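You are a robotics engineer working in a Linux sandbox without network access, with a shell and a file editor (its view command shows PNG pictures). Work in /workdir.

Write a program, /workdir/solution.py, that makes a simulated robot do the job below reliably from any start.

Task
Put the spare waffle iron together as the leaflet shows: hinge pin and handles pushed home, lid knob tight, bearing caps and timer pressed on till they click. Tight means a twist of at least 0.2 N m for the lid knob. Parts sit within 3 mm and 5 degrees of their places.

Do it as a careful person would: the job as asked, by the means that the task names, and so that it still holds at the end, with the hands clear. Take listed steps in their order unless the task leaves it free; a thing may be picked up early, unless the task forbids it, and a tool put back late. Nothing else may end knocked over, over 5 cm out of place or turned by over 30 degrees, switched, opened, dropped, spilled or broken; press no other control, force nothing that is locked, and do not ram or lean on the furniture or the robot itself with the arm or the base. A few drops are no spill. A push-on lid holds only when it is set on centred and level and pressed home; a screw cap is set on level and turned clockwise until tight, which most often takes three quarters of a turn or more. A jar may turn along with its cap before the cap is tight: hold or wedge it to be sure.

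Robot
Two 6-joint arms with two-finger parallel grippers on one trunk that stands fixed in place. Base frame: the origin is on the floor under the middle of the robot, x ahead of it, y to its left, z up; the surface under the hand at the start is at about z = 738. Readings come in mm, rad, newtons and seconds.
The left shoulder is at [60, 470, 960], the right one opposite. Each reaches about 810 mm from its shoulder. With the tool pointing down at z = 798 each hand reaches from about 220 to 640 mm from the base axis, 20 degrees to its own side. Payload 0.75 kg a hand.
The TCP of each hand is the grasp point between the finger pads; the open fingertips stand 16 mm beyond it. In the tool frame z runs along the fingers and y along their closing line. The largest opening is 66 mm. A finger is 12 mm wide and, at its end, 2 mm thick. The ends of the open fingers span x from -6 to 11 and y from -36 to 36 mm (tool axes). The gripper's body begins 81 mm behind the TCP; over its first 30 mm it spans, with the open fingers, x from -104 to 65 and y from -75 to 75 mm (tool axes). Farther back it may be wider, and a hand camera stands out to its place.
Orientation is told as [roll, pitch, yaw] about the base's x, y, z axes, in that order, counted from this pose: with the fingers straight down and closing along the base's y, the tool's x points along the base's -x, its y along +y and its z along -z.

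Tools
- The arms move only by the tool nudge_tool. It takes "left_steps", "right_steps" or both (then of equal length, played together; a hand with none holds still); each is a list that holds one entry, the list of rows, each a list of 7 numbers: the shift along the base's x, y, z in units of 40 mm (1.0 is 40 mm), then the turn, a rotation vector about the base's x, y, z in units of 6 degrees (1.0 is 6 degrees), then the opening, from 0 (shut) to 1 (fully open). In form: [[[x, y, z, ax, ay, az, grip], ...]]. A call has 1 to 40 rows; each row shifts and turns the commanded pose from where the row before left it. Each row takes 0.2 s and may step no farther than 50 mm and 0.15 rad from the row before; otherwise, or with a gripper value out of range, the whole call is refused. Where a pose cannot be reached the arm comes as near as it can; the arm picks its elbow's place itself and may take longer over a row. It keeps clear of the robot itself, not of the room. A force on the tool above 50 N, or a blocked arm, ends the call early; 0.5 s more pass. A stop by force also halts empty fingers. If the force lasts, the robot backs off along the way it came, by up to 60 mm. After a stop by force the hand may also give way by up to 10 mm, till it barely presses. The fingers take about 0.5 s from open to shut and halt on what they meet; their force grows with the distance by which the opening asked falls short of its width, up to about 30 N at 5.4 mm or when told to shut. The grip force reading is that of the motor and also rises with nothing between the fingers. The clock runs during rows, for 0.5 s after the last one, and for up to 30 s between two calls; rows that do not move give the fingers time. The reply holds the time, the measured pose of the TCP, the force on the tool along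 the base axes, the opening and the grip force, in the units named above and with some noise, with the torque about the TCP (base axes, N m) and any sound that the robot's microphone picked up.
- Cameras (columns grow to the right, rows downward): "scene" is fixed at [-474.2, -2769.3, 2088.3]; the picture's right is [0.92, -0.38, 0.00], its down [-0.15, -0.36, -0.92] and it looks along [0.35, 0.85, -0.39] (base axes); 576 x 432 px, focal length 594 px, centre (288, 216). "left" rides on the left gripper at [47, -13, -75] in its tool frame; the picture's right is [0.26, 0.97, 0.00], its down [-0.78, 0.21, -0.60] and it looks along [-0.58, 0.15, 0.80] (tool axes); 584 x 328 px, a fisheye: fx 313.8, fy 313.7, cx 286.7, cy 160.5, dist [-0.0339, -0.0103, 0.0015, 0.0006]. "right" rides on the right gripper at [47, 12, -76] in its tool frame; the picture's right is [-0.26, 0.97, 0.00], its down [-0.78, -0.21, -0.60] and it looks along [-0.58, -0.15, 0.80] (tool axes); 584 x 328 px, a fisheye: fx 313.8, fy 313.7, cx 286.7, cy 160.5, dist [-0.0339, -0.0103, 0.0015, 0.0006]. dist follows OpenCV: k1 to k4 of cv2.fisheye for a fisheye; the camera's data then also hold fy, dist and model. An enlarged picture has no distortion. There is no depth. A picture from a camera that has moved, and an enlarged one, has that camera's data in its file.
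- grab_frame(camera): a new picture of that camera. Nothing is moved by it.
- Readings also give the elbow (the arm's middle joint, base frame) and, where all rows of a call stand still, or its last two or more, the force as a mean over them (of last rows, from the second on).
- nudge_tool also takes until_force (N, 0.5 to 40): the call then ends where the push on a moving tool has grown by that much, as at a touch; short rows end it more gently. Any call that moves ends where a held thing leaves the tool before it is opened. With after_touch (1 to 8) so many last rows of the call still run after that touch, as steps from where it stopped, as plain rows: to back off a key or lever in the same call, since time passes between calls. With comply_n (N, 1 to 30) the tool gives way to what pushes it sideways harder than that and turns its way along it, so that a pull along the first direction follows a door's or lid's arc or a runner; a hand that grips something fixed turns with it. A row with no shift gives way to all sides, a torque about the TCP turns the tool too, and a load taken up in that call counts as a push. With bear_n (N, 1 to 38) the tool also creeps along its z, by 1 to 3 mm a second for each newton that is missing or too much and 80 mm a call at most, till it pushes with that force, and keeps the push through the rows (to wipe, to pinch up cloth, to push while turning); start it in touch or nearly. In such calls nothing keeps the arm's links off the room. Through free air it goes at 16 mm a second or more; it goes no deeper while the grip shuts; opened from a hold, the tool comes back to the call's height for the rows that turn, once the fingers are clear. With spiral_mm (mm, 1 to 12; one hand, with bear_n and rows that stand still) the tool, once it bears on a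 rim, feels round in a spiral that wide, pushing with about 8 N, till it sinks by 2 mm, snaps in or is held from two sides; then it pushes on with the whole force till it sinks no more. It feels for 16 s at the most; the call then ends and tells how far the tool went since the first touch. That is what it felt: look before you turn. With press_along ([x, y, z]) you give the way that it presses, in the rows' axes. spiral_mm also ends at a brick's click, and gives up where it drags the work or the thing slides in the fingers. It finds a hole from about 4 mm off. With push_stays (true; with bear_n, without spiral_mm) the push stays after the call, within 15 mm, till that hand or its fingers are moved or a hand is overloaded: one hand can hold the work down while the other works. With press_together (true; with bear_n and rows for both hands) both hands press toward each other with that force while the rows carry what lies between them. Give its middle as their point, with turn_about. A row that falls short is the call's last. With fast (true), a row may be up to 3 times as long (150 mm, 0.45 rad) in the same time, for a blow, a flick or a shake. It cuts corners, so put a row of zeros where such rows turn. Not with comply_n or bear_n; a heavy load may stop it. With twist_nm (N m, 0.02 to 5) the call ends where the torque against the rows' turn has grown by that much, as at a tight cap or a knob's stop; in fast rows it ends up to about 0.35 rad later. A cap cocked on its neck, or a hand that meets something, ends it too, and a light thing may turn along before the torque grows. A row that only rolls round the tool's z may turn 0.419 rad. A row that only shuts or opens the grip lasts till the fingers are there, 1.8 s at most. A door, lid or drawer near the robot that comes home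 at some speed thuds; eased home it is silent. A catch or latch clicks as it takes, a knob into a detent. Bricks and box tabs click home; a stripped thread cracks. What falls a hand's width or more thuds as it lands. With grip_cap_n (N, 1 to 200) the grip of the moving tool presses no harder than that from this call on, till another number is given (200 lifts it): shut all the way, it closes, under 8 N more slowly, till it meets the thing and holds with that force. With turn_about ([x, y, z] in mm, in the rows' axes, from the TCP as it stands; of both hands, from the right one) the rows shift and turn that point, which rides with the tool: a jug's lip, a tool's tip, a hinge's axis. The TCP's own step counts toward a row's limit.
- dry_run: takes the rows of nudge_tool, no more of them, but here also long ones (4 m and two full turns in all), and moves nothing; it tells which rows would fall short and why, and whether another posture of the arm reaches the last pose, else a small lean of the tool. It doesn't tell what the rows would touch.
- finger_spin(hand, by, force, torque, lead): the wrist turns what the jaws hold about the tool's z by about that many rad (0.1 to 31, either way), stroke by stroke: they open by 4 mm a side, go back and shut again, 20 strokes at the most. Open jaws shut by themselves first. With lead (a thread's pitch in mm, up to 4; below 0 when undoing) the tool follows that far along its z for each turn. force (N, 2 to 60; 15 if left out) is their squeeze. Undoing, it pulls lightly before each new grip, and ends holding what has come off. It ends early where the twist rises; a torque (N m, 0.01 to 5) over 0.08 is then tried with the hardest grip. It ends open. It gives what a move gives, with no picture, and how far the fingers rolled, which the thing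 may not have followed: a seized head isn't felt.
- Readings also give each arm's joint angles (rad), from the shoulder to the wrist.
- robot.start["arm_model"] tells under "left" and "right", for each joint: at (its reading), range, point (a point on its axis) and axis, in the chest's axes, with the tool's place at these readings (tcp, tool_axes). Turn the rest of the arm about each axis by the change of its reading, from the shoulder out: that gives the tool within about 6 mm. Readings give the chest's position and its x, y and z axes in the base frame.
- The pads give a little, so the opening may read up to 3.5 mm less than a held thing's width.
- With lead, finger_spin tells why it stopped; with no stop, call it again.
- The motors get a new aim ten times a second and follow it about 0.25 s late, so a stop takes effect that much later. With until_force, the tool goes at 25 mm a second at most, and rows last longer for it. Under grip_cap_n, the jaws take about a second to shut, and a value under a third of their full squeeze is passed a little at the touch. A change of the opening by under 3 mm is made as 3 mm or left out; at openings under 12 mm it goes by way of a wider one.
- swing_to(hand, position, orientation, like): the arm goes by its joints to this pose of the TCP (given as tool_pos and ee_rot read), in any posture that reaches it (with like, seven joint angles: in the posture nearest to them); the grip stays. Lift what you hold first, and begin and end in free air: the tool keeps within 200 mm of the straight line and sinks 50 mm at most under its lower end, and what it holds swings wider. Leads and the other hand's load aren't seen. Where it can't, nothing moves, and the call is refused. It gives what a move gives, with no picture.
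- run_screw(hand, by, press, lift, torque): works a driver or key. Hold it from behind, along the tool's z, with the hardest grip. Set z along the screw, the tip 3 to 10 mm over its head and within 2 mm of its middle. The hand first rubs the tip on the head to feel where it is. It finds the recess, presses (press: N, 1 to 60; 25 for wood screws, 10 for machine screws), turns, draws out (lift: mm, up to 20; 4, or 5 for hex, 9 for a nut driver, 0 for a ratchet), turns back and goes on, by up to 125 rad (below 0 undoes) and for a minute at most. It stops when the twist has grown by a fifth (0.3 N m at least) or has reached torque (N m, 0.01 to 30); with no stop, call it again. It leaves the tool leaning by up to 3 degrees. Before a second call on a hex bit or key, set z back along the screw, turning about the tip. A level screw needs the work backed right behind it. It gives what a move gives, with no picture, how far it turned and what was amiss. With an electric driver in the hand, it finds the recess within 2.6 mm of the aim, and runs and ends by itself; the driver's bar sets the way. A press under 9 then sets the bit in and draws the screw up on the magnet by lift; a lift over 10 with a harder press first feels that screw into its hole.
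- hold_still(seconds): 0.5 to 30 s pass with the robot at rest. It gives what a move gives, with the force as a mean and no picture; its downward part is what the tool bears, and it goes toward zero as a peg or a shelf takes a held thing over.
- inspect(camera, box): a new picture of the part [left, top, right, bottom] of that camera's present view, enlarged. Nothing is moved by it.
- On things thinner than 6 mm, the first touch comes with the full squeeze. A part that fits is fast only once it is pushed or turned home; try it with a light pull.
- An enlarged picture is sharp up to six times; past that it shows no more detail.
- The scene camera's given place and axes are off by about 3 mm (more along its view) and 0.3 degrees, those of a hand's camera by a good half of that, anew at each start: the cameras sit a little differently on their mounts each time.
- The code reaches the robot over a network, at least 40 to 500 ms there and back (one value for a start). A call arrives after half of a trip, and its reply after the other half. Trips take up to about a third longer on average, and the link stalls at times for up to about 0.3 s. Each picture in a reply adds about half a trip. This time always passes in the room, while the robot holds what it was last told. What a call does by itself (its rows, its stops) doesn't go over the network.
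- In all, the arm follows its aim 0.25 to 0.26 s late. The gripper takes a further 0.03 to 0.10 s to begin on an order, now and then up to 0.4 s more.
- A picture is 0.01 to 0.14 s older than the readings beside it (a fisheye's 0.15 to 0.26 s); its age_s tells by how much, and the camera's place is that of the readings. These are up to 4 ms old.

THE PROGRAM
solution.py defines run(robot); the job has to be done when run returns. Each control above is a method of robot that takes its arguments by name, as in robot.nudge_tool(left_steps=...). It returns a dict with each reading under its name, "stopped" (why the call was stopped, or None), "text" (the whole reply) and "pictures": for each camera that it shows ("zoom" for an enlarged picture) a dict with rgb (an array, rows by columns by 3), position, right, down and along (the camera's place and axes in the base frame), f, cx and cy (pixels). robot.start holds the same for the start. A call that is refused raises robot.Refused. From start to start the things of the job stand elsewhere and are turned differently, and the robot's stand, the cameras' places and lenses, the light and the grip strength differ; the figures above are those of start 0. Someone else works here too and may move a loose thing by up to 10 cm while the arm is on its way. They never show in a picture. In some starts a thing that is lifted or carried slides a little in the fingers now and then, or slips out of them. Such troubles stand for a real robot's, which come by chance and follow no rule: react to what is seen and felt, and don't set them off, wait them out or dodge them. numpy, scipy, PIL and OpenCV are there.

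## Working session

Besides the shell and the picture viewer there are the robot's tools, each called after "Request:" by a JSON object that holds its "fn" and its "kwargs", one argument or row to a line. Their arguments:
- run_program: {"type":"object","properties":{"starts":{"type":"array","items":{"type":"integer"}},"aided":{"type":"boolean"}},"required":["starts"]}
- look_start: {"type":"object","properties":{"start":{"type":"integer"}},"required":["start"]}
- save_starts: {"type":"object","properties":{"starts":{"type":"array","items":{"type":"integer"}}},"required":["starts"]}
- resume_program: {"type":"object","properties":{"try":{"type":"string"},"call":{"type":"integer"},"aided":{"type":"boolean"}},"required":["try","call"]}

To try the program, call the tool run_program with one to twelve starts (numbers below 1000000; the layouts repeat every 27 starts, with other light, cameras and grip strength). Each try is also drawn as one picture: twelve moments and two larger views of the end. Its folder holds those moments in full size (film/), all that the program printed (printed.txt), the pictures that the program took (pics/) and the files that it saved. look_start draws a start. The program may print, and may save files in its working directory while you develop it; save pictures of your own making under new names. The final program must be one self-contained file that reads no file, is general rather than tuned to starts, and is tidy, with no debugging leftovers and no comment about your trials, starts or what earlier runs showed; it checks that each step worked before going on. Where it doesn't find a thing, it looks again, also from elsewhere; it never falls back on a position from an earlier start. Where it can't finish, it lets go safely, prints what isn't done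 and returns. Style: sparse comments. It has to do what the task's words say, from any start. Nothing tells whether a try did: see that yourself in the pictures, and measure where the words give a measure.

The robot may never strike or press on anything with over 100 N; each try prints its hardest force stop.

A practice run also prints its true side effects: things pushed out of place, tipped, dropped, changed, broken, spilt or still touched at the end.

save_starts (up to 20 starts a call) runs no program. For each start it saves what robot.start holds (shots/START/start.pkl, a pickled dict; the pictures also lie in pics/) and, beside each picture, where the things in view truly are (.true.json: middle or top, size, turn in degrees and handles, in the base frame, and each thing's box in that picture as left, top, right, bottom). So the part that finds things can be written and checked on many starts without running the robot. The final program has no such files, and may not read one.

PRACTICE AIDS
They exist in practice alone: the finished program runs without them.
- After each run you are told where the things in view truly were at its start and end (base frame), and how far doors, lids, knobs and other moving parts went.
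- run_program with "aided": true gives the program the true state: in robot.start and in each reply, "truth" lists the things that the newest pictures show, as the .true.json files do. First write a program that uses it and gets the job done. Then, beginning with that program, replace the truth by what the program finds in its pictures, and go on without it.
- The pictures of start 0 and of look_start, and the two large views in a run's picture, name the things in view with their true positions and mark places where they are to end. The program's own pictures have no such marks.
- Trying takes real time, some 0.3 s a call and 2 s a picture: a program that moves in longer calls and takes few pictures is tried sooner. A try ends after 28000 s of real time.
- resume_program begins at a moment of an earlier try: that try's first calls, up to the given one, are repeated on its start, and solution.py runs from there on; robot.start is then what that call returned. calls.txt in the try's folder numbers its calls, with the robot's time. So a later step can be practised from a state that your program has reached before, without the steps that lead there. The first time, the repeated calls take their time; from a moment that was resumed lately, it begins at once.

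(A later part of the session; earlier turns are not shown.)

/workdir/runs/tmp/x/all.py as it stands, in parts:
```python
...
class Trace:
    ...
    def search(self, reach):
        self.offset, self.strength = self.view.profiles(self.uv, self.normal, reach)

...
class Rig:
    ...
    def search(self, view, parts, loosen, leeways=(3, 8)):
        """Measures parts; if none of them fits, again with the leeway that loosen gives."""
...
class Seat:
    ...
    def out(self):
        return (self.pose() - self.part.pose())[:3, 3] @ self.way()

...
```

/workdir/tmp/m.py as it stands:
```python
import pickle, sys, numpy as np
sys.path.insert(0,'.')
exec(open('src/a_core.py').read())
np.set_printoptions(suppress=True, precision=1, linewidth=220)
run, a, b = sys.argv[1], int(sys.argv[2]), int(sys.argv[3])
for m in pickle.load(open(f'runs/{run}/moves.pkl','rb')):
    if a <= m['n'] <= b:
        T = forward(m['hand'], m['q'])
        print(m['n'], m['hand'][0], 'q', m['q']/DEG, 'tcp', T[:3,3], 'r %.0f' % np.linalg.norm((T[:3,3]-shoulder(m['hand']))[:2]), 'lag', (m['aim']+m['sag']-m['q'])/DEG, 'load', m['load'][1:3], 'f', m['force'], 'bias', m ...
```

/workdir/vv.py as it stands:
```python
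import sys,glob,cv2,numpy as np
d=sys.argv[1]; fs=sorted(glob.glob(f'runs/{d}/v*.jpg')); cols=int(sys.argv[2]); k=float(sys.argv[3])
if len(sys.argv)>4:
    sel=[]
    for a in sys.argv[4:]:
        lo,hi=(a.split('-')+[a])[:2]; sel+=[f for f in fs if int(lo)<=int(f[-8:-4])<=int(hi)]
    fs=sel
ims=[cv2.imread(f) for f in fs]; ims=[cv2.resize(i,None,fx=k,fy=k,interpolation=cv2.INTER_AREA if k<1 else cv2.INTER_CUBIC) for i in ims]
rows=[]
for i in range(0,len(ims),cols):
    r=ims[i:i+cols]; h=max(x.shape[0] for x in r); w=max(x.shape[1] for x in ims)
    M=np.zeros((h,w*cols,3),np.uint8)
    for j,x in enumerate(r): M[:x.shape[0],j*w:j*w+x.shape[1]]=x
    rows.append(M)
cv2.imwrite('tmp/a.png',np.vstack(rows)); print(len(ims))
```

View /workdir/tmp/a.png

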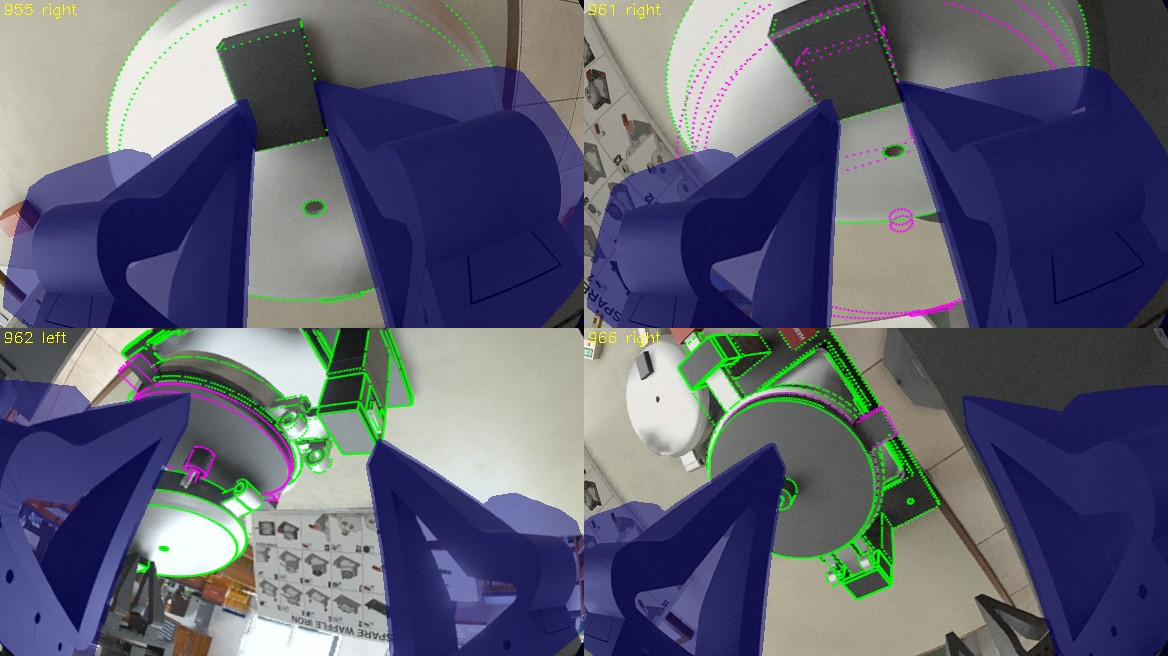

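```bash
cd /workdir; for x in "10 979" "12 858" "19 1157" "22 888"; do set -- $x; echo "-- $1"; awk '/== take lid right c'$2'/{p=1} p{print; if(++n>34) exit}' runs/044_start$1/out.txt | grep -E "!!| lid  |bossed|TROUBLE|held" | cut -c1-150 | head -12; done; python tmp/m.py 044_start19 1171 1178 | grep " r q"; rm -f tmp/a.png;  python vv.py 044_start10 2 1 991 992
```

```text
-- 10
    v981 r lid           ok  m0.70 n272 s 3.3 d(0.1 -0.4 0.6 | 0.1 -0.0 -0.2) err [ 7.56 -1.2   1.49] -0.4
    v987 r lid           ok  m0.68 n189 s 0.7 d(0.7 -0.6 0.2 | -0.4 0.2 0.3) err [ 7.58 -1.51  3.15] -0.1
   held w23.6 (0.4 0.0 0.0 | -0.4 -0.0 -0.3)
   !! call 990 nudge_tool {'heard': 'pop'}
    v991 r lid           ok  m0.70 n185 s 1.0 d(0.6 0.1 -0.1 | 0.4 -0.8 -0.1) err [ 5.99 -1.19  3.56] -0.1
    v992 l lid           ok  m0.73 n207 s 4.1 d(-0.6 -0.2 -0.5 | -0.1 0.1 0.2) err [ 5.83 -0.95  3.31] 0.0
    v992 l bossed grid   ok  m0.69 n 64 s 2.3 d(-0.4 -0.2 0.1 | 0.2 -0.1 0.1) err [ 5.63 -1.06  1.8 ] -0.0
    v997 r lid           ok  m0.71 n187 s 0.3 d(-0.2 -0.1 0.1 | -0.1 0.2 -0.0) err [ 5.12 -0.43  2.24] 0.5
    v998 l lid           ok  m0.74 n204 s 4.2 d(-0.5 -0.0 -0.0 | 0.0 0.0 0.2) err [ 5.05 -0.19  2.21] 0.6
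    v998 l bossed grid   ok  m0.66 n 37 s 5.5 d(-0.5 -0.1 -0.1 | 0.1 -0.1 0.0) err [ 5.39 -1.07  1.76] -0.0
    v1006 r lid           ok  m0.69 n181 s 0.2 d(0.1 0.2 -0.1 | -0.4 0.1 -0.5) err [ 6.3  -0.64  2.27] -0.1
    v1006 r bossed grid   ok  m0.74 n 24 s 1.0 d(0.1 0.4 0.2 | -0.0 -0.0 -0.0) err [ 5.51 -0.95  1.81] 0.0
-- 12
    v860 r lid           ok  m0.72 n279 s 3.3 d(0.1 -0.4 0.9 | 0.0 0.1 0.2) err [ 0.42 -2.37 -0.3 ] -0.4
    v868 r lid           ok  m0.70 n188 s 0.4 d(0.4 0.6 0.1 | 0.3 0.0 -0.4) err [ 0.3  -3.06  0.8 ] -0.8
   held w23.7 (0.3 -0.0 -0.1 | 0.3 0.1 0.4)
   !! call 870 nudge_tool {'stopped': 'stopped in row 8 (left hand): the force on the tool passed its limit at 50 N (the readings are from after the s
    v873 r lid           ok  m0.76 n186 s 1.3 d(1.0 -0.3 -1.4 | -0.2 -1.5 0.3) err [ 4.16 -3.26 11.83] -0.5
    v874 l lid           ok  m0.69 n171 s 1.5 d(-0.4 -0.4 0.5 | 0.1 -0.2 -0.1) err [ 4.07 -3.22 11.92] -0.6
    v874 l bossed grid   BAD m0.18 n 95 s 3.6 d(-0.1 0.1 0.4 | 0.0 -0.1 -0.1) err [ 22.19 -38.27   0.42] 0.0
TROUBLE c874 Trouble('the lid is not seen against its seat') | <lambda> do_step fit_lid install line_up study
    v877 r lid           ok  m0.74 n186 s 0.0 d(0.1 0.0 -0.1 | -0.1 -0.0 -0.0) err [ 2.15 -2.96  4.7 ] -1.1
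    v886 r lid           ok  m0.77 n277 s 0.3 d(-0.2 -0.3 0.2 | 0.0 0.0 0.5) err [ 0.17 -2.84 -0.27] -0.3
-- 19
    v1159 r lid           ok  m0.73 n269 s 2.0 d(1.3 -0.3 0.4 | 0.1 -0.0 -0.3) err [3.67 0.39 0.22] -0.2
    v1172 r lid           ok  m0.69 n179 s 0.8 d(-0.6 -0.4 -0.2 | 0.2 -0.1 0.5) err [3.34 0.07 1.81] -0.6
   held w23.8 (-0.6 0.1 1.0 | 0.0 0.2 -0.5)
   !! call 1174 nudge_tool {'stopped': 'stopped in row 3 (right hand): the arm was blocked; the commanded pose is now the measured one'}
    v1179 r lid           ok  m0.68 n180 s 0.6 d(0.8 0.2 -0.9 | 0.0 -1.0 -0.2) err [2.56 2.29 3.43] 0.0
    v1180 l lid           ok  m0.76 n200 s 6.1 d(-0.3 -0.9 -1.8 | -0.1 -0.2 0.3) err [2.06 2.31 2.11] 0.2
    v1180 l bossed grid   ok  m0.51 n117 s16.3 d(0.4 -1.4 -0.4 | 0.4 -0.2 0.0) err [3.95 0.41 0.17] -0.0
    v1183 r lid           ok  m0.68 n179 s 0.3 d(0.2 0.2 0.1 | 0.1 -0.0 -0.2) err [2.05 2.11 2.85] 0.5
    v1184 l lid           ok  m0.74 n206 s 2.8 d(-0.2 -0.5 0.1 | -0.1 0.0 0.2) err [1.7  2.17 2.86] 0.7
    v1184 l bossed grid   ok  m0.48 n101 s10.4 d(-0.8 0.1 0.0 | -0.3 -0.2 0.0) err [3.82 0.73 0.37] 0.0
    v1190 r lid           ok  m0.69 n171 s 0.1 d(0.1 0.1 -0.0 | -0.2 -0.1 -0.3) err [2.08 2.   2.97] -0.1
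    v1190 r bossed grid   ok  m0.59 n 24 s 2.8 d(0.3 -0.5 -0.5 | -0.0 0.1 -0.0) err [2.55 1.61 0.27] -0.0
-- 22
    v890 r lid           ok  m0.71 n278 s 0.9 d(0.6 -0.3 0.4 | 0.0 -0.0 0.1) err [-8.25 -0.45 -0.98] -0.7
   !! call 896 nudge_tool {'stopped': 'stopped in row 7 (right hand): the held thing left the tool; the commanded pose is now the measured one'}
TROUBLE c896 Trouble('the lid slipped out') | <lambda> do_step fit_lid install fetch take take lift glide send send
    v899 r bossed grid   ok  m0.64 n199 s 0.6 d(-0.2 -0.1 -0.2 | -0.1 -0.0 0.1) err [-5.31 -0.55 -0.39] -0.0
    v901 r bossed grid   ok  m0.44 n 23 s 2.9 d(0.3 0.1 0.1 | 0.0 0.1 0.1) err [-5.07 -0.42 -0.39] 0.0
      try v901 lid           r0.82 GOOD m0.71 n154 s 6.1 tint 1.00 sh[0.54 1.   0.87 0.57] f[0.63 0.67 0.76 0.84] at [ 364. -490.]  true lid 11 mm 1 d
      try v901 lid           r0.49 no   m0.55 n157 s 4.7 tint 1.00 sh[1.   0.85 0.53 0.51] f[0.57 0.51 0.62 0.4 ] at [ 363. -490.]  true lid 11 mm -10
    v901 r lid           ok  m0.71 n154 s 6.1 d(2.1 -0.5 1.0 | 0.1 -0.0 0.7) err [-10.16  -0.92  -0.85] 0.7
    v903 r bossed grid   BAD m0.35 n 17 s 1.8 d(0.2 0.0 -0.0 | 0.0 0.0 -0.0) err [-4.98 -0.36 -0.41] -0.0
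1171 r q [ -23.4   30.9   94.4   19.8   62.9 -120.5] tcp [ 476.6 -584.9  824. ] r 432 lag [ 0.4 -2.2  0.3  1.2 -0.2  0.9] load [9.7 4.3] f [  1.3  -0.3 -13.9] bias [ 1.3 -1.2]
1174 r q [ 33.5  21.6  78.3  12.4  66.3 -44.7] tcp [ 463.3 -155.4  974.9] r 511 lag [ 0.3 -1.3  0.7  1.3 -0.3  0.7] load [10.5  6.1] f [  9.4 -17.2  -8.1] bias [ 1.3 -0.7]
1177 r q [ 43.6  21.3  77.2  14.8  65.4 -42.9] tcp [403.5 -79.6 987.9] r 520 lag [-0.1  0.4  0.3  0.4  0.3  0. ] load [10.5  6.2] f [ 7.   7.4 -2. ] bias [ 1.3 -0.7]
2
```

View /workdir/tmp/a.png

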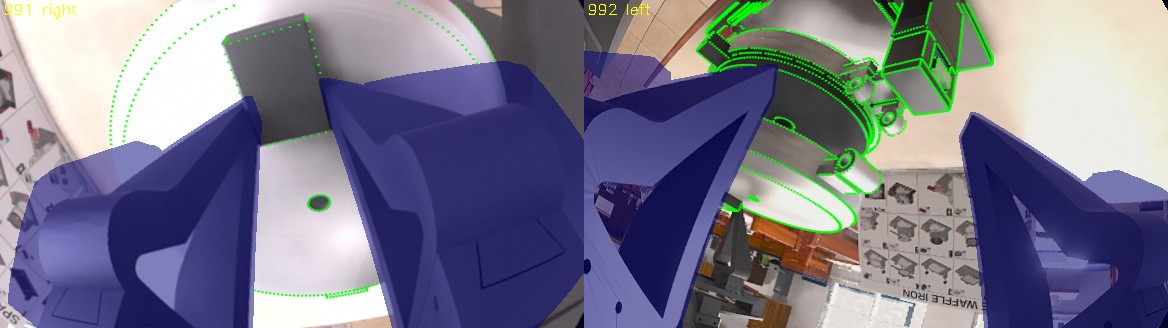

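```bash
cd /workdir; python tmp/m.py 044_start12 846 872 | grep " l q" | cut -c1-200; awk '/attempt done=9/{p=1} p{print; if(++n>40) exit}' runs/044_start12/out.txt | grep -E "!!|frame|TROUBLE|adv" | cut -c1-170 | head -14;  rm -f tmp/a.png;  python vv.py 044_start12 2 1 857 874
```

```text
846 l q [ 44.1  32.3  89.   13.5  55.  -55.7] tcp [379.9 106.9 829.9] r 484 lag [-0.2  0.9  0.3  0.2 -0.  -0.4] load [7.8 3.4] f [1.1 0.9 4. ] bias [-0.3  0.3]
847 l q [ 44.1  32.3  89.   13.4  54.9 -55.7] tcp [380.2 106.9 829.8] r 484 lag [-0.2  0.9  0.2  0.3  0.1 -0.4] load [7.8 3.4] f [-1.   1.7  3.5] bias [-0.3  0.3]
848 l q [ 44.9  37.2  79.9  11.6  60.3 -55.2] tcp [394.5  87.6 829.4] r 508 lag [ 2.1  1.1 -0.9  1.2 -1.2  2.8] load [8.3 3.5] f [-15.7  27.1   8.2] bias [-0.3  0.3]
850 l q [ 46.3  41.2  72.5  11.7  62.5 -52.4] tcp [401.6  60.7 829.5] r 533 lag [ 2.2  1.2 -1.3  1.4 -0.6  2.8] load [8.7 3.6] f [-16.2  27.8   5.8] bias [-0.3  0.4]
852 l q [ 48.2  45.5  64.3  11.1  65.9 -48. ] tcp [403.7  33.7 829.3] r 555 lag [ 2.7  1.1 -1.1  1.4 -0.6  1.8] load [9.1 3.7] f [-15.9  29.2   5.5] bias [-0.4  0.6]
854 l q [ 48.2  45.7  64.1  11.   66.1 -47.9] tcp [403.8  33.5 829.2] r 556 lag [-0.   0.2 -0.1  0.   0.5  0.1] load [9.1 3.7] f [-2.3  2.2  0.2] bias [-0.3  0.3]
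855 l q [ 48.2  45.6  64.1  10.9  66.1 -47.8] tcp [403.4  33.8 829.1] r 555 lag [-0.1  0.2 -0.1  0.1  0.4 -0.1] load [9.1 3.7] f [-4.4  5.2 -1.6] bias [-0.3  0.3]
856 l q [ 48.1  43.3  63.1  10.7  70.  -47.6] tcp [402.1  37.  856.4] r 552 lag [-0.4 -1.1  0.1 -0.   0.1 -0.1] load [9.  3.8] f [ 0.7 -1.3 -6.8] bias [-0.3  0.3]
857 l q [ 48.   41.8  61.4  10.4  73.7 -47.3] tcp [401.4  39.4 878.7] r 550 lag [-0.4 -1.2  0.2  0.1  0.  -0.1] load [9.  3.8] f [ 2.3 -2.5 -6.5] bias [-0.3  0.3]
870 l q [ 48.1  39.4  61.2   8.6  78.9 -43.2] tcp [394.3  53.1 900.5] r 534 lag [-0.3 -0.4  0.2  0.1  0.  -0.2] load [8.8 3.8] f [-10.3  11.3  -1.1] bias [ 0.4 -0.2]
872 l q [59.4 17.2 78.4 -7.  73.2 -4.4] tcp [ 326.4   65.7 1004.6] r 484 lag [ 0.  -0.7  0.4 -0.3 -0.1  0.2] load [7.1 4. ] f [  7.9 -13.3   2.5] bias [ 0.4 -0.2]
    v841 l frame         ok  m0.71 n248 s 6.7 d(0.4 -0.7 0.4 | 0.0 -0.2 -0.2) err [ 5.45 -0.89 -0.58] -1.0
      adv c845 l F0.0 left 1.2 off (-0.4 -0.0 1.2 | 0.2 0.1 0.1) w65.5 f[ 2. -1.  5.] dq[-0.1  1.   0.2  0.1  0.  -0.5]
      adv c846 l F0.0 left -0.7 off (-0.2 0.0 -0.7 | 0.2 0.2 0.1) w65.5 f[1. 1. 4.] dq[-0.2  0.9  0.3  0.2 -0.  -0.4]
      adv c848 l F8.0 left 13.1 off (8.4 14.7 -0.6 | 1.6 -0.0 -1.9) w55.9 f[-16.  27.   8.] dq[ 2.1  1.1 -0.9  1.2 -1.2  2.8]
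    v849 l frame         ok  m0.76 n213 s 4.8 d(-1.4 -3.0 -0.3 | -0.0 0.2 -1.0) err [ 7.64 -0.18 -0.63] 1.0
      adv c850 l F8.0 left 6.7 off (5.3 7.7 -0.8 | 0.5 -0.2 -0.7) w55.9 f[-16.  28.   6.] dq[ 2.2  1.2 -1.3  1.4 -0.6  2.8]
    v851 l frame         ok  m0.74 n206 s 4.4 d(-0.2 2.2 -0.4 | 0.0 0.2 0.9) err [ 7.38 -0.52 -0.64] 0.9
      adv c852 l F8.0 left 5.5 off (8.1 6.9 -1.1 | 0.4 -0.2 1.1) w55.9 f[-16.  29.   6.] dq[ 2.7  1.1 -1.1  1.4 -0.6  1.8]
    v853 l frame         ok  m0.74 n203 s 4.4 d(-0.3 4.6 -0.6 | 0.0 0.2 1.8) err [ 6.37  0.07 -0.69] 0.7
    v858 l frame         ok  m0.72 n225 s 3.4 d(0.0 1.2 -0.1 | 0.1 0.0 0.4) err [ 5.54 -0.09 -0.7 ] 0.4
      adv c865 r F0.0 left -0.1 off (-1.5 0.0 -0.1 | 0.2 0.3 0.0) w38.5 f[-7.  3.  7.] dq[-0.1  1.2 -0.6 -0.  -0.2  0.2]
   !! call 870 nudge_tool {'stopped': 'stopped in row 8 (left hand): the force on the tool passed its limit at 50 N (the readings are from after the stop); the commanded 
    v874 l frame         BAD m0.30 n193 s19.8 d(-1.1 -1.9 -0.4 | 0.0 -0.0 -0.1) err [ 20.82 -36.94  -0.72] 1.1
1
```

View /workdir/tmp/a.png

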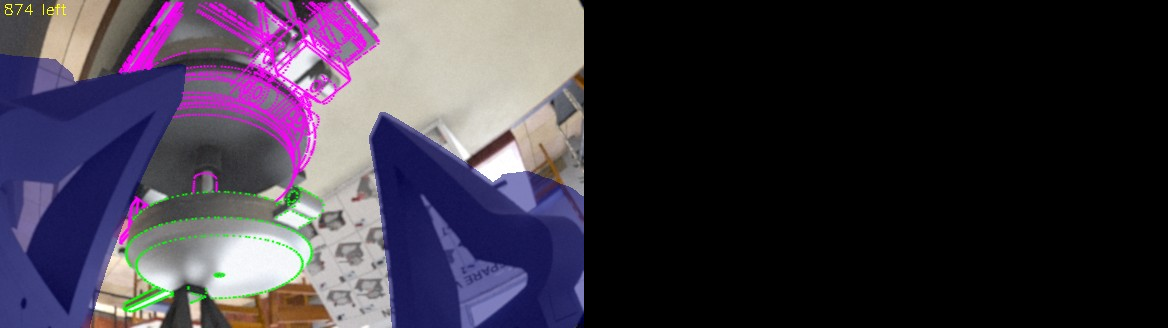

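```bash
cd /workdir; cat > tmp/cling.py <<'E'
import re,glob,sys,collections
C=collections.defaultdict(list)
for f in sorted(glob.glob('runs/%s_start*/out.txt'%sys.argv[1])):
    for b in open(f).read().split('== take ')[1:]:
        m=re.match(r'([\w ]+?) (left|right) c(\d+) r (\d+) tilt (\d+)',b); h=re.search(r'held w([\d.]+)',b)
        if not(m and h): continue
        t=re.search(r'TROUBLE c\d+ .*not where it was.*set_down',b)
        kind='seat' if 'REPORT' in b.split('####')[0] else 'table'
        C[m[1],round(float(h[1])/4)*4,kind].append((f[5:16],m[3],m[5],h[1]) if t else None)
for k,v in sorted(C.items()):
    if k[2]=='table': print(k,len(v),[x for x in v if x])
E
python tmp/cling.py '0[34]?'
```

```text
('bearing block', 24, 'table') 1 []
('bearing block', 36, 'table') 47 [('037_start12', '191', '0', '37.0'), ('043_start10', '277', '0', '36.9'), ('043_start22', '176', '0', '37.0'), ('044_start1/', '215', '0', '36.7'), ('044_start10', '290', '0', '36.9'), ('044_start12', '229', '0', '37.0')]
('bearing cap', 28, 'table') 1 []
('bearing cap', 48, 'table') 46 []
('bossed grid', 20, 'table') 13 [('044_start9/', '820', '30', '21.2')]
('drip pan', 4, 'table') 16 []
('eared grid', 8, 'table') 16 [('037_start22', '687', '40', '6.3')]
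('eared grid', 28, 'table') 4 []
('eared grid', 36, 'table') 2 []
('handle', 24, 'table') 15 []
('hinge pin', 20, 'table') 23 []
('housing', 8, 'table') 24 []
('lid', 24, 'table') 13 []
('lid knob', 28, 'table') 24 []
('timer', 36, 'table') 19 []
```

```bash
cd /workdir; cat > tmp/cling2.py <<'E'
import re,glob,sys,collections
C=collections.defaultdict(list)
for f in sorted(glob.glob('runs/%s_start*/out.txt'%sys.argv[1])):
    for b in open(f).read().split('== take ')[1:]:
        m=re.match(r'([\w ]+?) (left|right) c(\d+) r (\d+) tilt (\d+)',b); h=re.search(r'held w([\d.]+)',b)
        if not(m and h): continue
        r=re.findall(r'REPORT c(\d+)',b.split('####')[0])
        if r: C[m[1],round(float(h[1])/4)*4].append(int(r[-1])-int(m[3]))
for k,v in sorted(C.items()): print(k,len(v),sorted(v)[len(v)//2],sorted(v)[-4:])
E
python tmp/cling2.py '0[34]?'; for x in "1 497" "14 408"; do set -- $x; echo "-- $1"; grep -B60 "^TROUBLE c$2" runs/044_start$1/out.txt | grep -E "REPORT|take|held|!!|TROUBLE" | cut -c1-150 | tail -8; done; grep -E "take drip|REPORT.*drip|TROUBLE" runs/044_start1/out.txt | cut -c1-150
```

```text
('bearing block', 24) 1 35 [35]
('bearing block', 36) 41 36 [42, 42, 43, 45]
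('bearing cap', 48) 36 38 [44, 46, 46, 53]
('bossed grid', 20) 12 39 [41, 42, 44, 44]
('drip pan', 4) 24 37 [48, 57, 85, 98]
('eared grid', 8) 1 43 [43]
('handle', 24) 28 69 [105, 109, 109, 129]
('hinge pin', 20) 11 70 [81, 108, 120, 150]
('housing', 8) 3 68 [67, 68, 71]
('lid', 24) 11 45 [47, 47, 47, 55]
('lid knob', 28) 12 100 [139, 165, 181, 188]
('timer', 36) 10 41 [41, 41, 48, 51]
('timer', 48) 1 37 [37]
-- 1
   REPORT c453 drip pan vs seat (4.0 -1.1 15.2 | 0.2 -1.7 1.2) truth [406.0, -143.0, 777.0] z[761.0, 793.0] yaw 97.0
   REPORT c459 drip pan vs seat (1.0 -0.2 16.6 | 0.4 -0.7 0.9) truth [406.0, -144.0, 778.0] z[761.0, 794.0] yaw 97.0
   REPORT c478 drip pan vs seat (0.5 -2.1 21.2 | -3.3 0.1 -1.0) truth [408.0, -142.0, 791.0] z[761.0, 820.0] yaw 96.0
   REPORT c484 drip pan vs seat (-0.6 -1.5 21.3 | -3.6 0.6 -1.1) truth [408.0, -142.0, 791.0] z[761.0, 821.0] yaw 96.0
   REPORT c491 drip pan vs seat (-0.7 -1.2 22.3 | -4.4 0.5 -1.1) truth [407.0, -142.0, 792.0] z[761.0, 823.0] yaw 96.0
TROUBLE c497 Trouble('the drip pan does not go in') | <lambda> do_step fit_pan lay_on install
-- 14
== take drip pan right c363 r 561 tilt 0 slant 0
   held w3.4 (-0.5 0.0 -0.4 | -2.4 0.5 -0.7)
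   REPORT c396 drip pan vs seat (1.5 0.3 -0.7 | -1.0 -0.2 0.4) truth [351.0, -128.0, 769.0] z[753.0, 785.0] yaw 80.0
   REPORT c402 drip pan vs seat (0.1 0.5 -0.8 | -1.0 -0.2 0.3) truth [351.0, -127.0, 770.0] z[753.0, 786.0] yaw 80.0
   REPORT c408 drip pan vs seat (1.2 1.2 2.0 | 2.1 -1.6 0.1) truth [352.0, -127.0, 769.0] z[753.0, 785.0] yaw 80.0
TROUBLE c408 Trouble('the drip pan does not sit in its place') | <lambda> do_step fit_pan insist
TROUBLE c246 Trouble('the bearing block is not where it was') | prepare park shift_to set_down sight
TROUBLE c312 Trouble('the bearing block is not where it was') | prepare park shift_to take take reach_for sight
== take drip pan right c393 r 615 tilt 20 slant 0
   REPORT c423 drip pan vs seat (1.3 -0.6 13.9 | -0.2 -0.9 0.2) truth [405.0, -137.0, 777.0] z[761.0, 793.0] yaw 96.0
   REPORT c428 drip pan vs seat (2.2 0.3 13.3 | -0.3 -1.1 0.8) truth [404.0, -138.0, 777.0] z[761.0, 793.0] yaw 96.0
   REPORT c434 drip pan vs seat (0.1 -0.7 14.4 | -0.2 -3.0 1.6) truth [405.0, -142.0, 777.0] z[761.0, 794.0] yaw 97.0
   REPORT c453 drip pan vs seat (4.0 -1.1 15.2 | 0.2 -1.7 1.2) truth [406.0, -143.0, 777.0] z[761.0, 793.0] yaw 97.0
   REPORT c459 drip pan vs seat (1.0 -0.2 16.6 | 0.4 -0.7 0.9) truth [406.0, -144.0, 778.0] z[761.0, 794.0] yaw 97.0
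   REPORT c478 drip pan vs seat (0.5 -2.1 21.2 | -3.3 0.1 -1.0) truth [408.0, -142.0, 791.0] z[761.0, 820.0] yaw 96.0
   REPORT c484 drip pan vs seat (-0.6 -1.5 21.3 | -3.6 0.6 -1.1) truth [408.0, -142.0, 791.0] z[761.0, 821.0] yaw 96.0
   REPORT c491 drip pan vs seat (-0.7 -1.2 22.3 | -4.4 0.5 -1.1) truth [407.0, -142.0, 792.0] z[761.0, 823.0] yaw 96.0
TROUBLE c497 Trouble('the drip pan does not go in') | <lambda> do_step fit_pan lay_on install
== take drip pan right c512 r 542 tilt 0 slant 0
TROUBLE c514 Trouble('the drip pan is not where it was') | <lambda> do_step fit_pan lay_on install fetch take take reach_for sight
== take drip pan right c522 r 512 tilt 0 slant 0
   REPORT c552 drip pan vs seat (-0.0 0.4 -1.0 | -0.1 0.1 -0.1) truth [346.0, -157.0, 777.0] z[761.0, 793.0] yaw 98.0
   REPORT c558 drip pan vs seat (0.2 0.6 -0.9 | 0.1 0.1 -0.2) truth [346.0, -157.0, 777.0] z[761.0, 793.0] yaw 98.0
TROUBLE c774 Trouble('the bearing cap is not where it was') | <lambda> do_step fit_clip plug_in install fetch take take reach_for sight
TROUBLE c1029 Trouble('the left hand was stopped on its way') | <lambda> do_step fit_bossed lay_on install line_up make_way travel
```

```bash
cd /workdir; awk '/v37[0-9] /{p=1} /c430/{exit} p' runs/044_start1/out.txt | grep -E " frame | drip|!!" | cut -c1-130 | head -24; awk '/TROUBLE c497/{p=1} /take drip pan right c522/{exit} p' runs/044_start1/out.txt | grep -E " frame |!!" | cut -c1-130 | head -5;  rm -f tmp/a.png;  python vv.py 044_start1 2 1 $(ls runs/044_start1/v04[012]*.jpg | sed 's/.*v0//;s/.jpg//' | tail -8 | head -4)
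```

```text
    v375 r frame         ok  m0.62 n340 s 4.1 d(-0.6 0.3 0.8 | 0.2 -0.0 -0.9) err [11.72  5.39 -1.17] -0.3
    v377 r frame         ok  m0.65 n339 s 3.0 d(-0.8 -0.2 0.4 | 0.2 0.0 0.1) err [11.24  5.01 -1.1 ] -0.1
    v379 r frame         ok  m0.64 n340 s 2.0 d(-1.1 -0.0 0.4 | 0.2 0.0 0.4) err [11.15  4.16 -1.03] 0.3
    v381 r frame         ok  m0.66 n340 s 0.8 d(-0.8 -0.0 0.2 | 0.1 0.0 0.4) err [11.38  5.07 -1.  ] -0.4
    v383 r frame         ok  m0.64 n340 s 0.4 d(-0.5 0.1 0.2 | 0.1 0.0 0.4) err [11.41  4.11 -0.98] 0.0
    v385 r frame         ok  m0.66 n339 s 0.3 d(-0.2 -0.0 -0.0 | 0.0 0.0 0.1) err [10.88  4.04 -1.  ] 0.1
    v387 r frame         ok  m0.67 n340 s 1.2 d(-0.4 0.0 0.4 | 0.1 0.0 -0.2) err [11.27  4.6  -0.91] -0.1
    v393 r frame         ok  m0.72 n300 s 2.6 d(-0.0 -0.7 -0.7 | -0.2 0.0 0.2) err [10.41  4.59 -1.04] 0.1
#### attempt done=0 drip pan c393 t825 cpu166
== take drip pan right c393 r 615 tilt 20 slant 0
    v395 r drip pan      ok  m0.68 n357 s 3.2 d(1.2 -1.9 -1.0 | 0.0 0.0 -0.6) err [13.36  3.47 -1.72] -0.7
    v404 r drip pan      ok  m0.53 n106 s 4.7 d(2.6 -0.5 1.3 | 0.1 -0.7 0.9) err [15.76  5.35 13.77] 0.9
    v408 r drip pan      ok  m0.59 n108 s 2.1 d(-0.7 0.2 -0.8 | 0.9 0.5 -0.2) err [10.18  7.96 16.04] 0.5
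    v408 r frame         BAD m0.47 n 64 s14.5 d(0.1 -0.9 -0.7 | 0.1 -0.1 -0.0) err [10.71  4.95 -0.97] 0.2
    v408 r frame         ok  m0.63 n 86 s12.8 d(0.1 7.6 0.1 | 0.1 0.0 -1.2) err [17.99  5.61 -0.98] -0.7
    v409 l drip pan      BAD m0.49 n372 s28.3 d(-1.1 -1.6 -2.8 | -0.2 3.0 -0.3) err [ 9.93  7.92 15.95] 0.5
    v409 l frame         BAD m0.68 n339 s68.2 d(0.8 -7.7 0.4 | -0.0 -0.3 0.7) err [17.99  5.61 -0.98] -0.7
    v409 l frame         ok  m0.72 n340 s 9.5 d(0.1 -8.2 1.2 | 0.1 -0.1 0.9) err [10.34  4.76 -0.9 ] 0.2
    v414 r drip pan      ok  m0.47 n108 s 3.6 d(-0.3 -0.3 1.2 | -0.4 -0.2 0.0) err [ 8.94  6.6  12.63] 0.3
    v414 r frame         ok  m0.56 n 65 s 2.4 d(-0.0 -0.7 0.4 | -0.1 -0.0 -0.0) err [ 9.91  4.74 -0.8 ] 0.1
    v415 l drip pan      BAD m0.62 n360 s57.9 d(5.2 -2.7 -4.7 | -0.6 -1.9 -0.1) err [ 9.13  6.64 12.58] 0.3
    v415 l frame         ok  m0.73 n327 s 1.7 d(0.4 0.4 -0.2 | 0.1 -0.0 0.1) err [ 9.97  4.49 -0.81] 0.2
    v422 r drip pan      ok  m0.50 n106 s 1.9 d(0.0 0.0 1.0 | -0.1 -0.4 0.2) err [ 9.25  7.52 12.93] 0.4
    v422 r frame         ok  m0.44 n 55 s 3.4 d(0.0 -0.2 -0.2 | 0.0 0.0 -0.1) err [ 9.86  5.47 -0.87] 0.2
    v512 r frame         BAD m0.24 n172 s 6.5 d(6.3 -5.6 -0.3 | -0.0 -0.1 1.2) err [69.92 19.73 -0.73] -0.9
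    v512 r frame         BAD m0.25 n172 s 5.0 d(6.6 -6.8 -0.3 | -0.1 -0.0 0.9) err [69.92 19.73 -0.73] -0.9
    v512 r frame         BAD m0.28 n174 s 9.1 d(7.1 -26.7 -0.1 | -0.1 -0.0 0.7) err [69.92 19.73 -0.73] -0.9
    v512 r frame         ok  m0.74 n173 s 9.3 d(7.6 -61.0 -0.4 | -0.3 -0.0 1.3) err [10.5   4.53 -0.99] 0.4
    v516 r frame         ok  m0.73 n169 s 1.1 d(-0.7 -0.2 -0.2 | -0.1 0.1 -0.0) err [10.3   5.08 -1.03] 0.4
4
```

View /workdir/tmp/a.png

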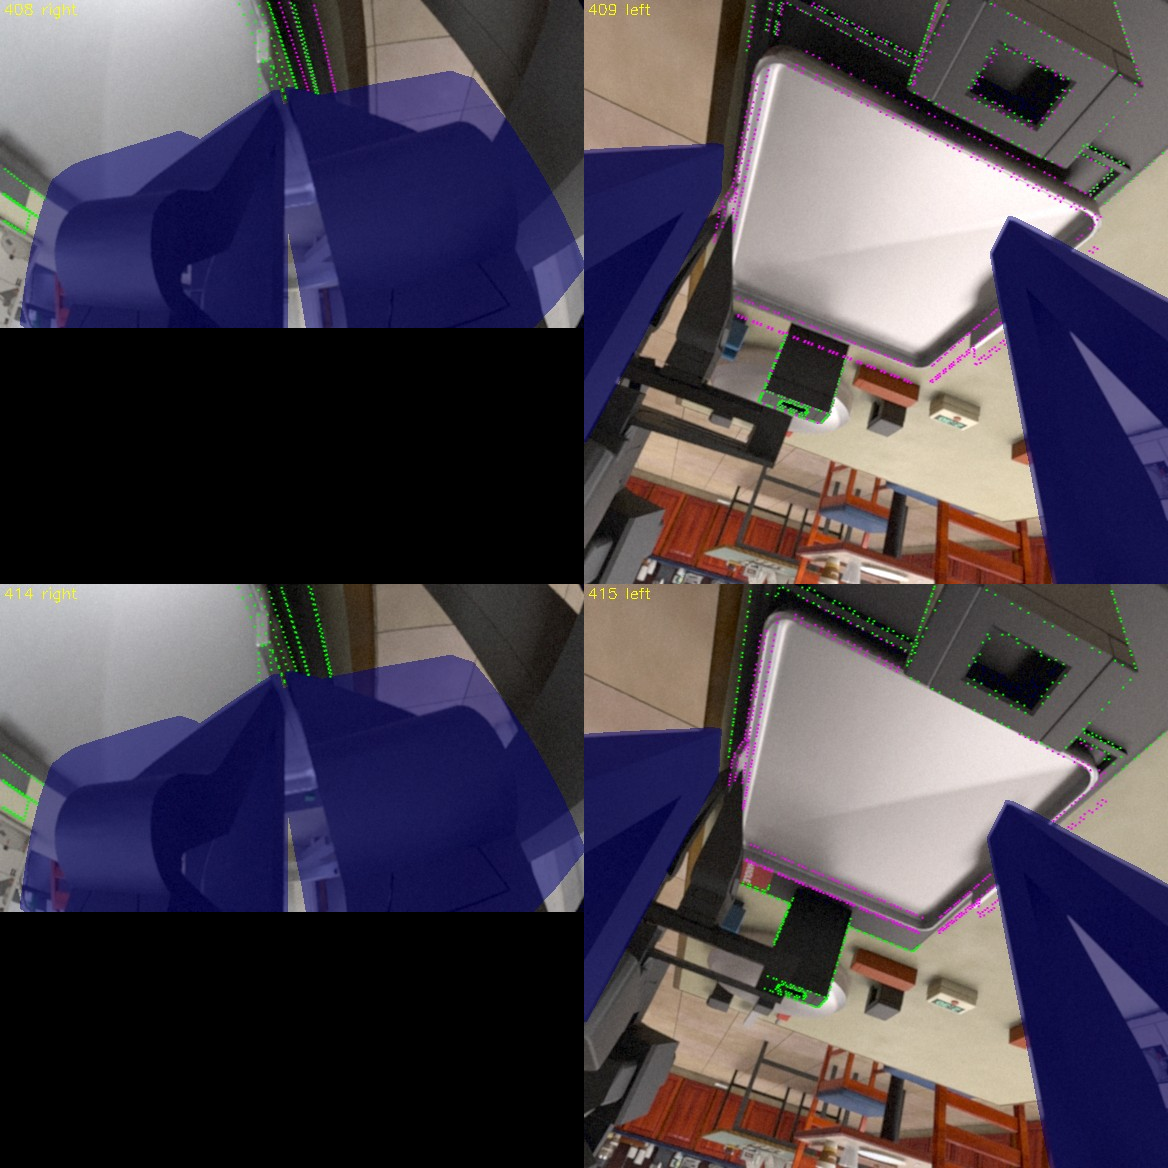

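```bash
cd /workdir; cat > tmp/pan.py <<'E'
import re,glob,sys
for f in sorted(glob.glob('runs/%s_start*/out.txt'%sys.argv[1])):
    for b in open(f).read().split('== take ')[1:]:
        m=re.match(sys.argv[2]+r' (left|right) c(\d+) r (\d+) tilt (\d+)',b); h=re.search(r'held w(.*)',b)
        if not(m and h): continue
        v=re.findall(r'v\d+ (\w) %s +(\w+) +m([\d.]+) n *\d+ s *([\d.]+).*err \[ *\S+ +\S+ +(\S+) *\]'%sys.argv[2],b)
        print(f[5:16],'tilt',m[4],h[1],' '.join('%s%s%s/%.0f'%(a,'' if o=='ok' else '!',mm[1:],float(z)) for a,o,mm,s,z in v[:7]))
E
python tmp/pan.py '04[34]' 'drip pan'; sed -n '/^class Fit/,$p' src/e_belief.py src/c_edge.py | sed -n 1,75p
```

```text
043_start0/ tilt 40 3.7 (-0.8 0.0 1.0 | -0.3 -0.9 -0.3) r.72/0 r.61/4 r.74/7 l.74/4 r.69/1 l.70/0 r.75/3
043_start10 tilt 40 3.4 (0.6 -0.2 -1.4 | -0.6 -0.5 0.1) r.67/1 r.73/2 r.76/6 l.73/7 r.74/2 l.66/2 r.72/2
043_start2/ tilt 10 3.6 (1.1 0.2 0.6 | -1.7 2.3 -0.2) r.78/-2 r.65/1 r.67/10 l.74/8 r.72/0 l.73/0 r.75/-1
043_start22 tilt 0 3.3 (-2.2 -0.1 -1.6 | -0.1 -3.0 0.1) r.64/-1 r.68/-1 r.74/4 l.65/4 r.70/0 l.68/0 r.70/-0
043_start6/ tilt 0 3.6 (0.4 0.0 -1.7 | 0.2 1.7 0.0) r.74/-3 r.66/1 r.70/0 l.67/1 r.69/-3 l.62/-3 r.70/-3
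044_start1/ tilt 20 3.4 (-3.3 -0.2 -3.0 | -0.3 -0.8 -0.8) r.68/-2 r.53/14 r.59/16 l!.49/16 r.47/13 l!.62/13 r.50/13
044_start1/ tilt 0 3.4 (-0.3 -0.3 -1.9 | -0.1 1.3 -0.1) r.70/-1 r.62/2 r.70/2 l.65/2 r.73/-2 l.66/-1 r.71/-2
044_start10 tilt 40 3.4 (-0.1 -0.2 -1.0 | -0.5 -0.3 0.1) r.68/1 r.74/3 r.75/11 l.67/11 r.74/-0 l.69/-1 r.76/-1
044_start12 tilt 30 3.6 (2.9 -0.1 -1.2 | -0.1 2.9 0.0) r.70/-1 r.80/1 r.76/4 l.63/3 r.80/-1 l.62/-1 r.76/-2
044_start14 tilt 0 3.4 (-0.5 0.0 -0.4 | -2.4 0.5 -0.7) r.60/1 r.67/5 r.66/8 l.68/6 r.68/4 l.66/3 r.67/1
044_start14 tilt 3 3.4 (1.2 -0.0 0.0 | -0.8 -0.4 -0.5) r.68/2 r.73/2 r.73/1 l.65/0 r.72/2 l.69/3 r.70/1
044_start17 tilt 30 4.0 (-0.4 -0.2 -0.3 | -1.2 -1.1 -0.9) r.69/1 r.73/4 r.82/4 l.64/5 r.75/0 l.67/0 r.73/-1
044_start19 tilt 30 2.3 (1.6 -0.1 2.6 | 0.3 0.7 0.1) r.78/1 r.80/2 r.79/4 r.78/1
044_start19 tilt 0 3.5 (-2.6 -0.1 -2.6 | -0.6 -6.1 0.2) r.72/0 r.68/1 r.65/10 l.68/10 r.69/1 l.67/1 r.71/1
044_start22 tilt 0 3.3 (-1.6 -0.2 -4.6 | -0.3 -1.9 0.1) r.65/-1 r.75/1 r.76/3 l.66/3 r.76/-0 l.69/-0 r.74/0
044_start5/ tilt 40 3.7 (-0.3 0.0 -0.0 | 0.6 2.1 -0.3) r.82/-0 r.71/0 r.79/3 r.75/-0
044_start5/ tilt 50 3.8 (0.8 -0.1 -0.0 | -0.2 -1.5 0.7) r.70/-0 r.69/0 r.70/17 r.67/-0
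044_start5/ tilt 50 3.7 (0.9 0.0 0.7 | 0.8 -0.7 1.7) r.67/-0 r.73/1 r.66/17 r.70/-1
044_start5/ tilt 50 3.7 (1.3 -0.1 1.3 | -0.3 -1.3 0.7) r.68/-1 r.69/1 r.71/8 r.73/-1
044_start5/ tilt 50 3.8 (0.6 -0.2 -1.0 | 0.3 -0.6 -0.3) r.72/-0 r.82/1 r.81/16 r.73/-0
044_start6/ tilt 0 3.6 (-0.2 -0.0 -1.9 | -0.2 0.8 -0.0) r.73/-2 r.62/2 r.71/0 l.67/0 r.70/-3 l.65/-2 r.69/-2
044_start7/ tilt 30 3.6 (-1.1 0.0 1.3 | 0.5 -0.4 0.1) r.73/1 r.70/5 r.75/0 l.71/1 r.76/3 l.72/2 r.73/1
044_start9/ tilt 10 3.2 (2.2 0.3 0.1 | -1.5 2.5 -0.0) r.77/2 r.68/5 r.73/11 l.69/10 r.71/4 l.68/3 r.77/-2
class Fit:
    """The pose C of a shape in a view, from its edges and a prior (C0, S)."""

    def __init__(self, view, shape, C0, S, others=(), start=None):
        self.view, self.shape, self.C0, self.S, self.others = view, shape, C0, S, others
        self.C = C0 if start is None else start
        self.H = np.zeros((6, 6))
        self.match = self.shown = self.strain = 0.0

    def trace(self, most=400):
        return Trace(self.view, self.shape, self.C, self.others, most)

    def guesses(self, dice, count=3):
        """The likeliest poses, by trying many from the prior on the edge maps."""
        t = self.trace(140)
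        if len(t.uv) < 12:
            return []
        root = np.linalg.cholesky(self.S)
        P, cam = apply(self.C, t.X), self.view.cam
        flow = np.array([cam.pixels(apply(self.C @ screw(0.01 * e), t.X)) - cam.pixels(P) for e in root.T]) * 100
        reach = np.sqrt(np.mean(((flow * t.normal).sum(2) ** 2).sum(0)))
        if reach < 1.5:
            return [self.C]
        t.weight /= t.weight.sum()

        def scores(z, blur):
            uv = t.uv.astype(np.float32) + np.tensordot(z.astype(np.float32), flow.astype(np.float32), 1) + 0.5
            u, v = (np.clip(uv[..., k], 0, self.view.size[k] - 1).astype(int) for k in (0, 1))
            return self.view.edge_maps(blur)[t.bin, v, u] @ t.weight - 0.004 * (z * z).sum(1)

        blur = 2 if reach < 5 else 4 if reach < 18 else 7
        z = dice.randn(int(np.clip(60 * reach ** 1.7, 600, 16000)), 6) * 1.3
        z[0] = 0
        score, found = scores(z, blur), []
        across = (flow * t.normal).sum(2)
        metric = (across * t.weight) @ across.T
        jog = np.linalg.cholesky(np.linalg.inv(np.eye(6) + metric / blur ** 2))
        for _ in range(count):
            best = z[score.argmax()]
            score[(((z - best) @ metric) * (z - best)).sum(1) < (1.2 * blur) ** 2] = -9
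            for size, fine in ((1.0, blur), (0.6, min(blur, 4)), (0.4, 2), (0.2, 2)):
                near = best + np.vstack([np.zeros(6), dice.randn(300, 6) @ jog.T * size])
                best = near[scores(near, fine).argmax()]
            found.append(self.C @ screw(root @ best))
        return found

    def refine(self):
        stiff = np.linalg.inv(self.S)
        for reach, blurs in ((8, (2.5, 2.0, 1.6, 1.3)), (4, (1.2, 1.0, 1.0))):
            t = self.trace()
            if len(t.uv) < 12:
                self.match = self.shown = 0.0
                return self
            t.search(reach)
            scale = self.view.cam.f[0] / np.linalg.norm(apply(self.C, t.X), axis=1)
            for blur in blurs:
                d, trust = t.pull(self.C, blur)
                w = trust * t.weight
                w *= min(0.3, 24 / (w.sum() + 1e-9)) / (0.45 ** 2 + (0.22 * scale) ** 2)
                J = t.slopes(self.C)
                self.H = (J.T * w) @ J
                off = unscrew(inv(self.C0) @ self.C)
                self.C = self.C @ screw(np.linalg.solve(self.H + stiff, (J.T * w) @ d - stiff @ off))
        weight = t.weight * np.where(t.outline, 1.0, 0.5)
        self.shown = t.weight.sum()
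        self.match = t.pull(self.C, np.maximum(1.0, 0.25 * scale)[:, None])[1] @ weight / weight.sum()
        self.soften(t.X, np.median(scale), stiff)
        return self

    def soften(self, X, scale, stiff):
        """Allows for the errors that all edges of one view share, and for more if the fit is strained."""
        middle = X.mean(0)
        sight = middle - inv(self.C)[:3, 3]
        radius = max(np.sqrt(((X - middle) ** 2).sum(1).mean()), 5.0)
        error = np.hypot(0.15, 0.25 / scale)
```

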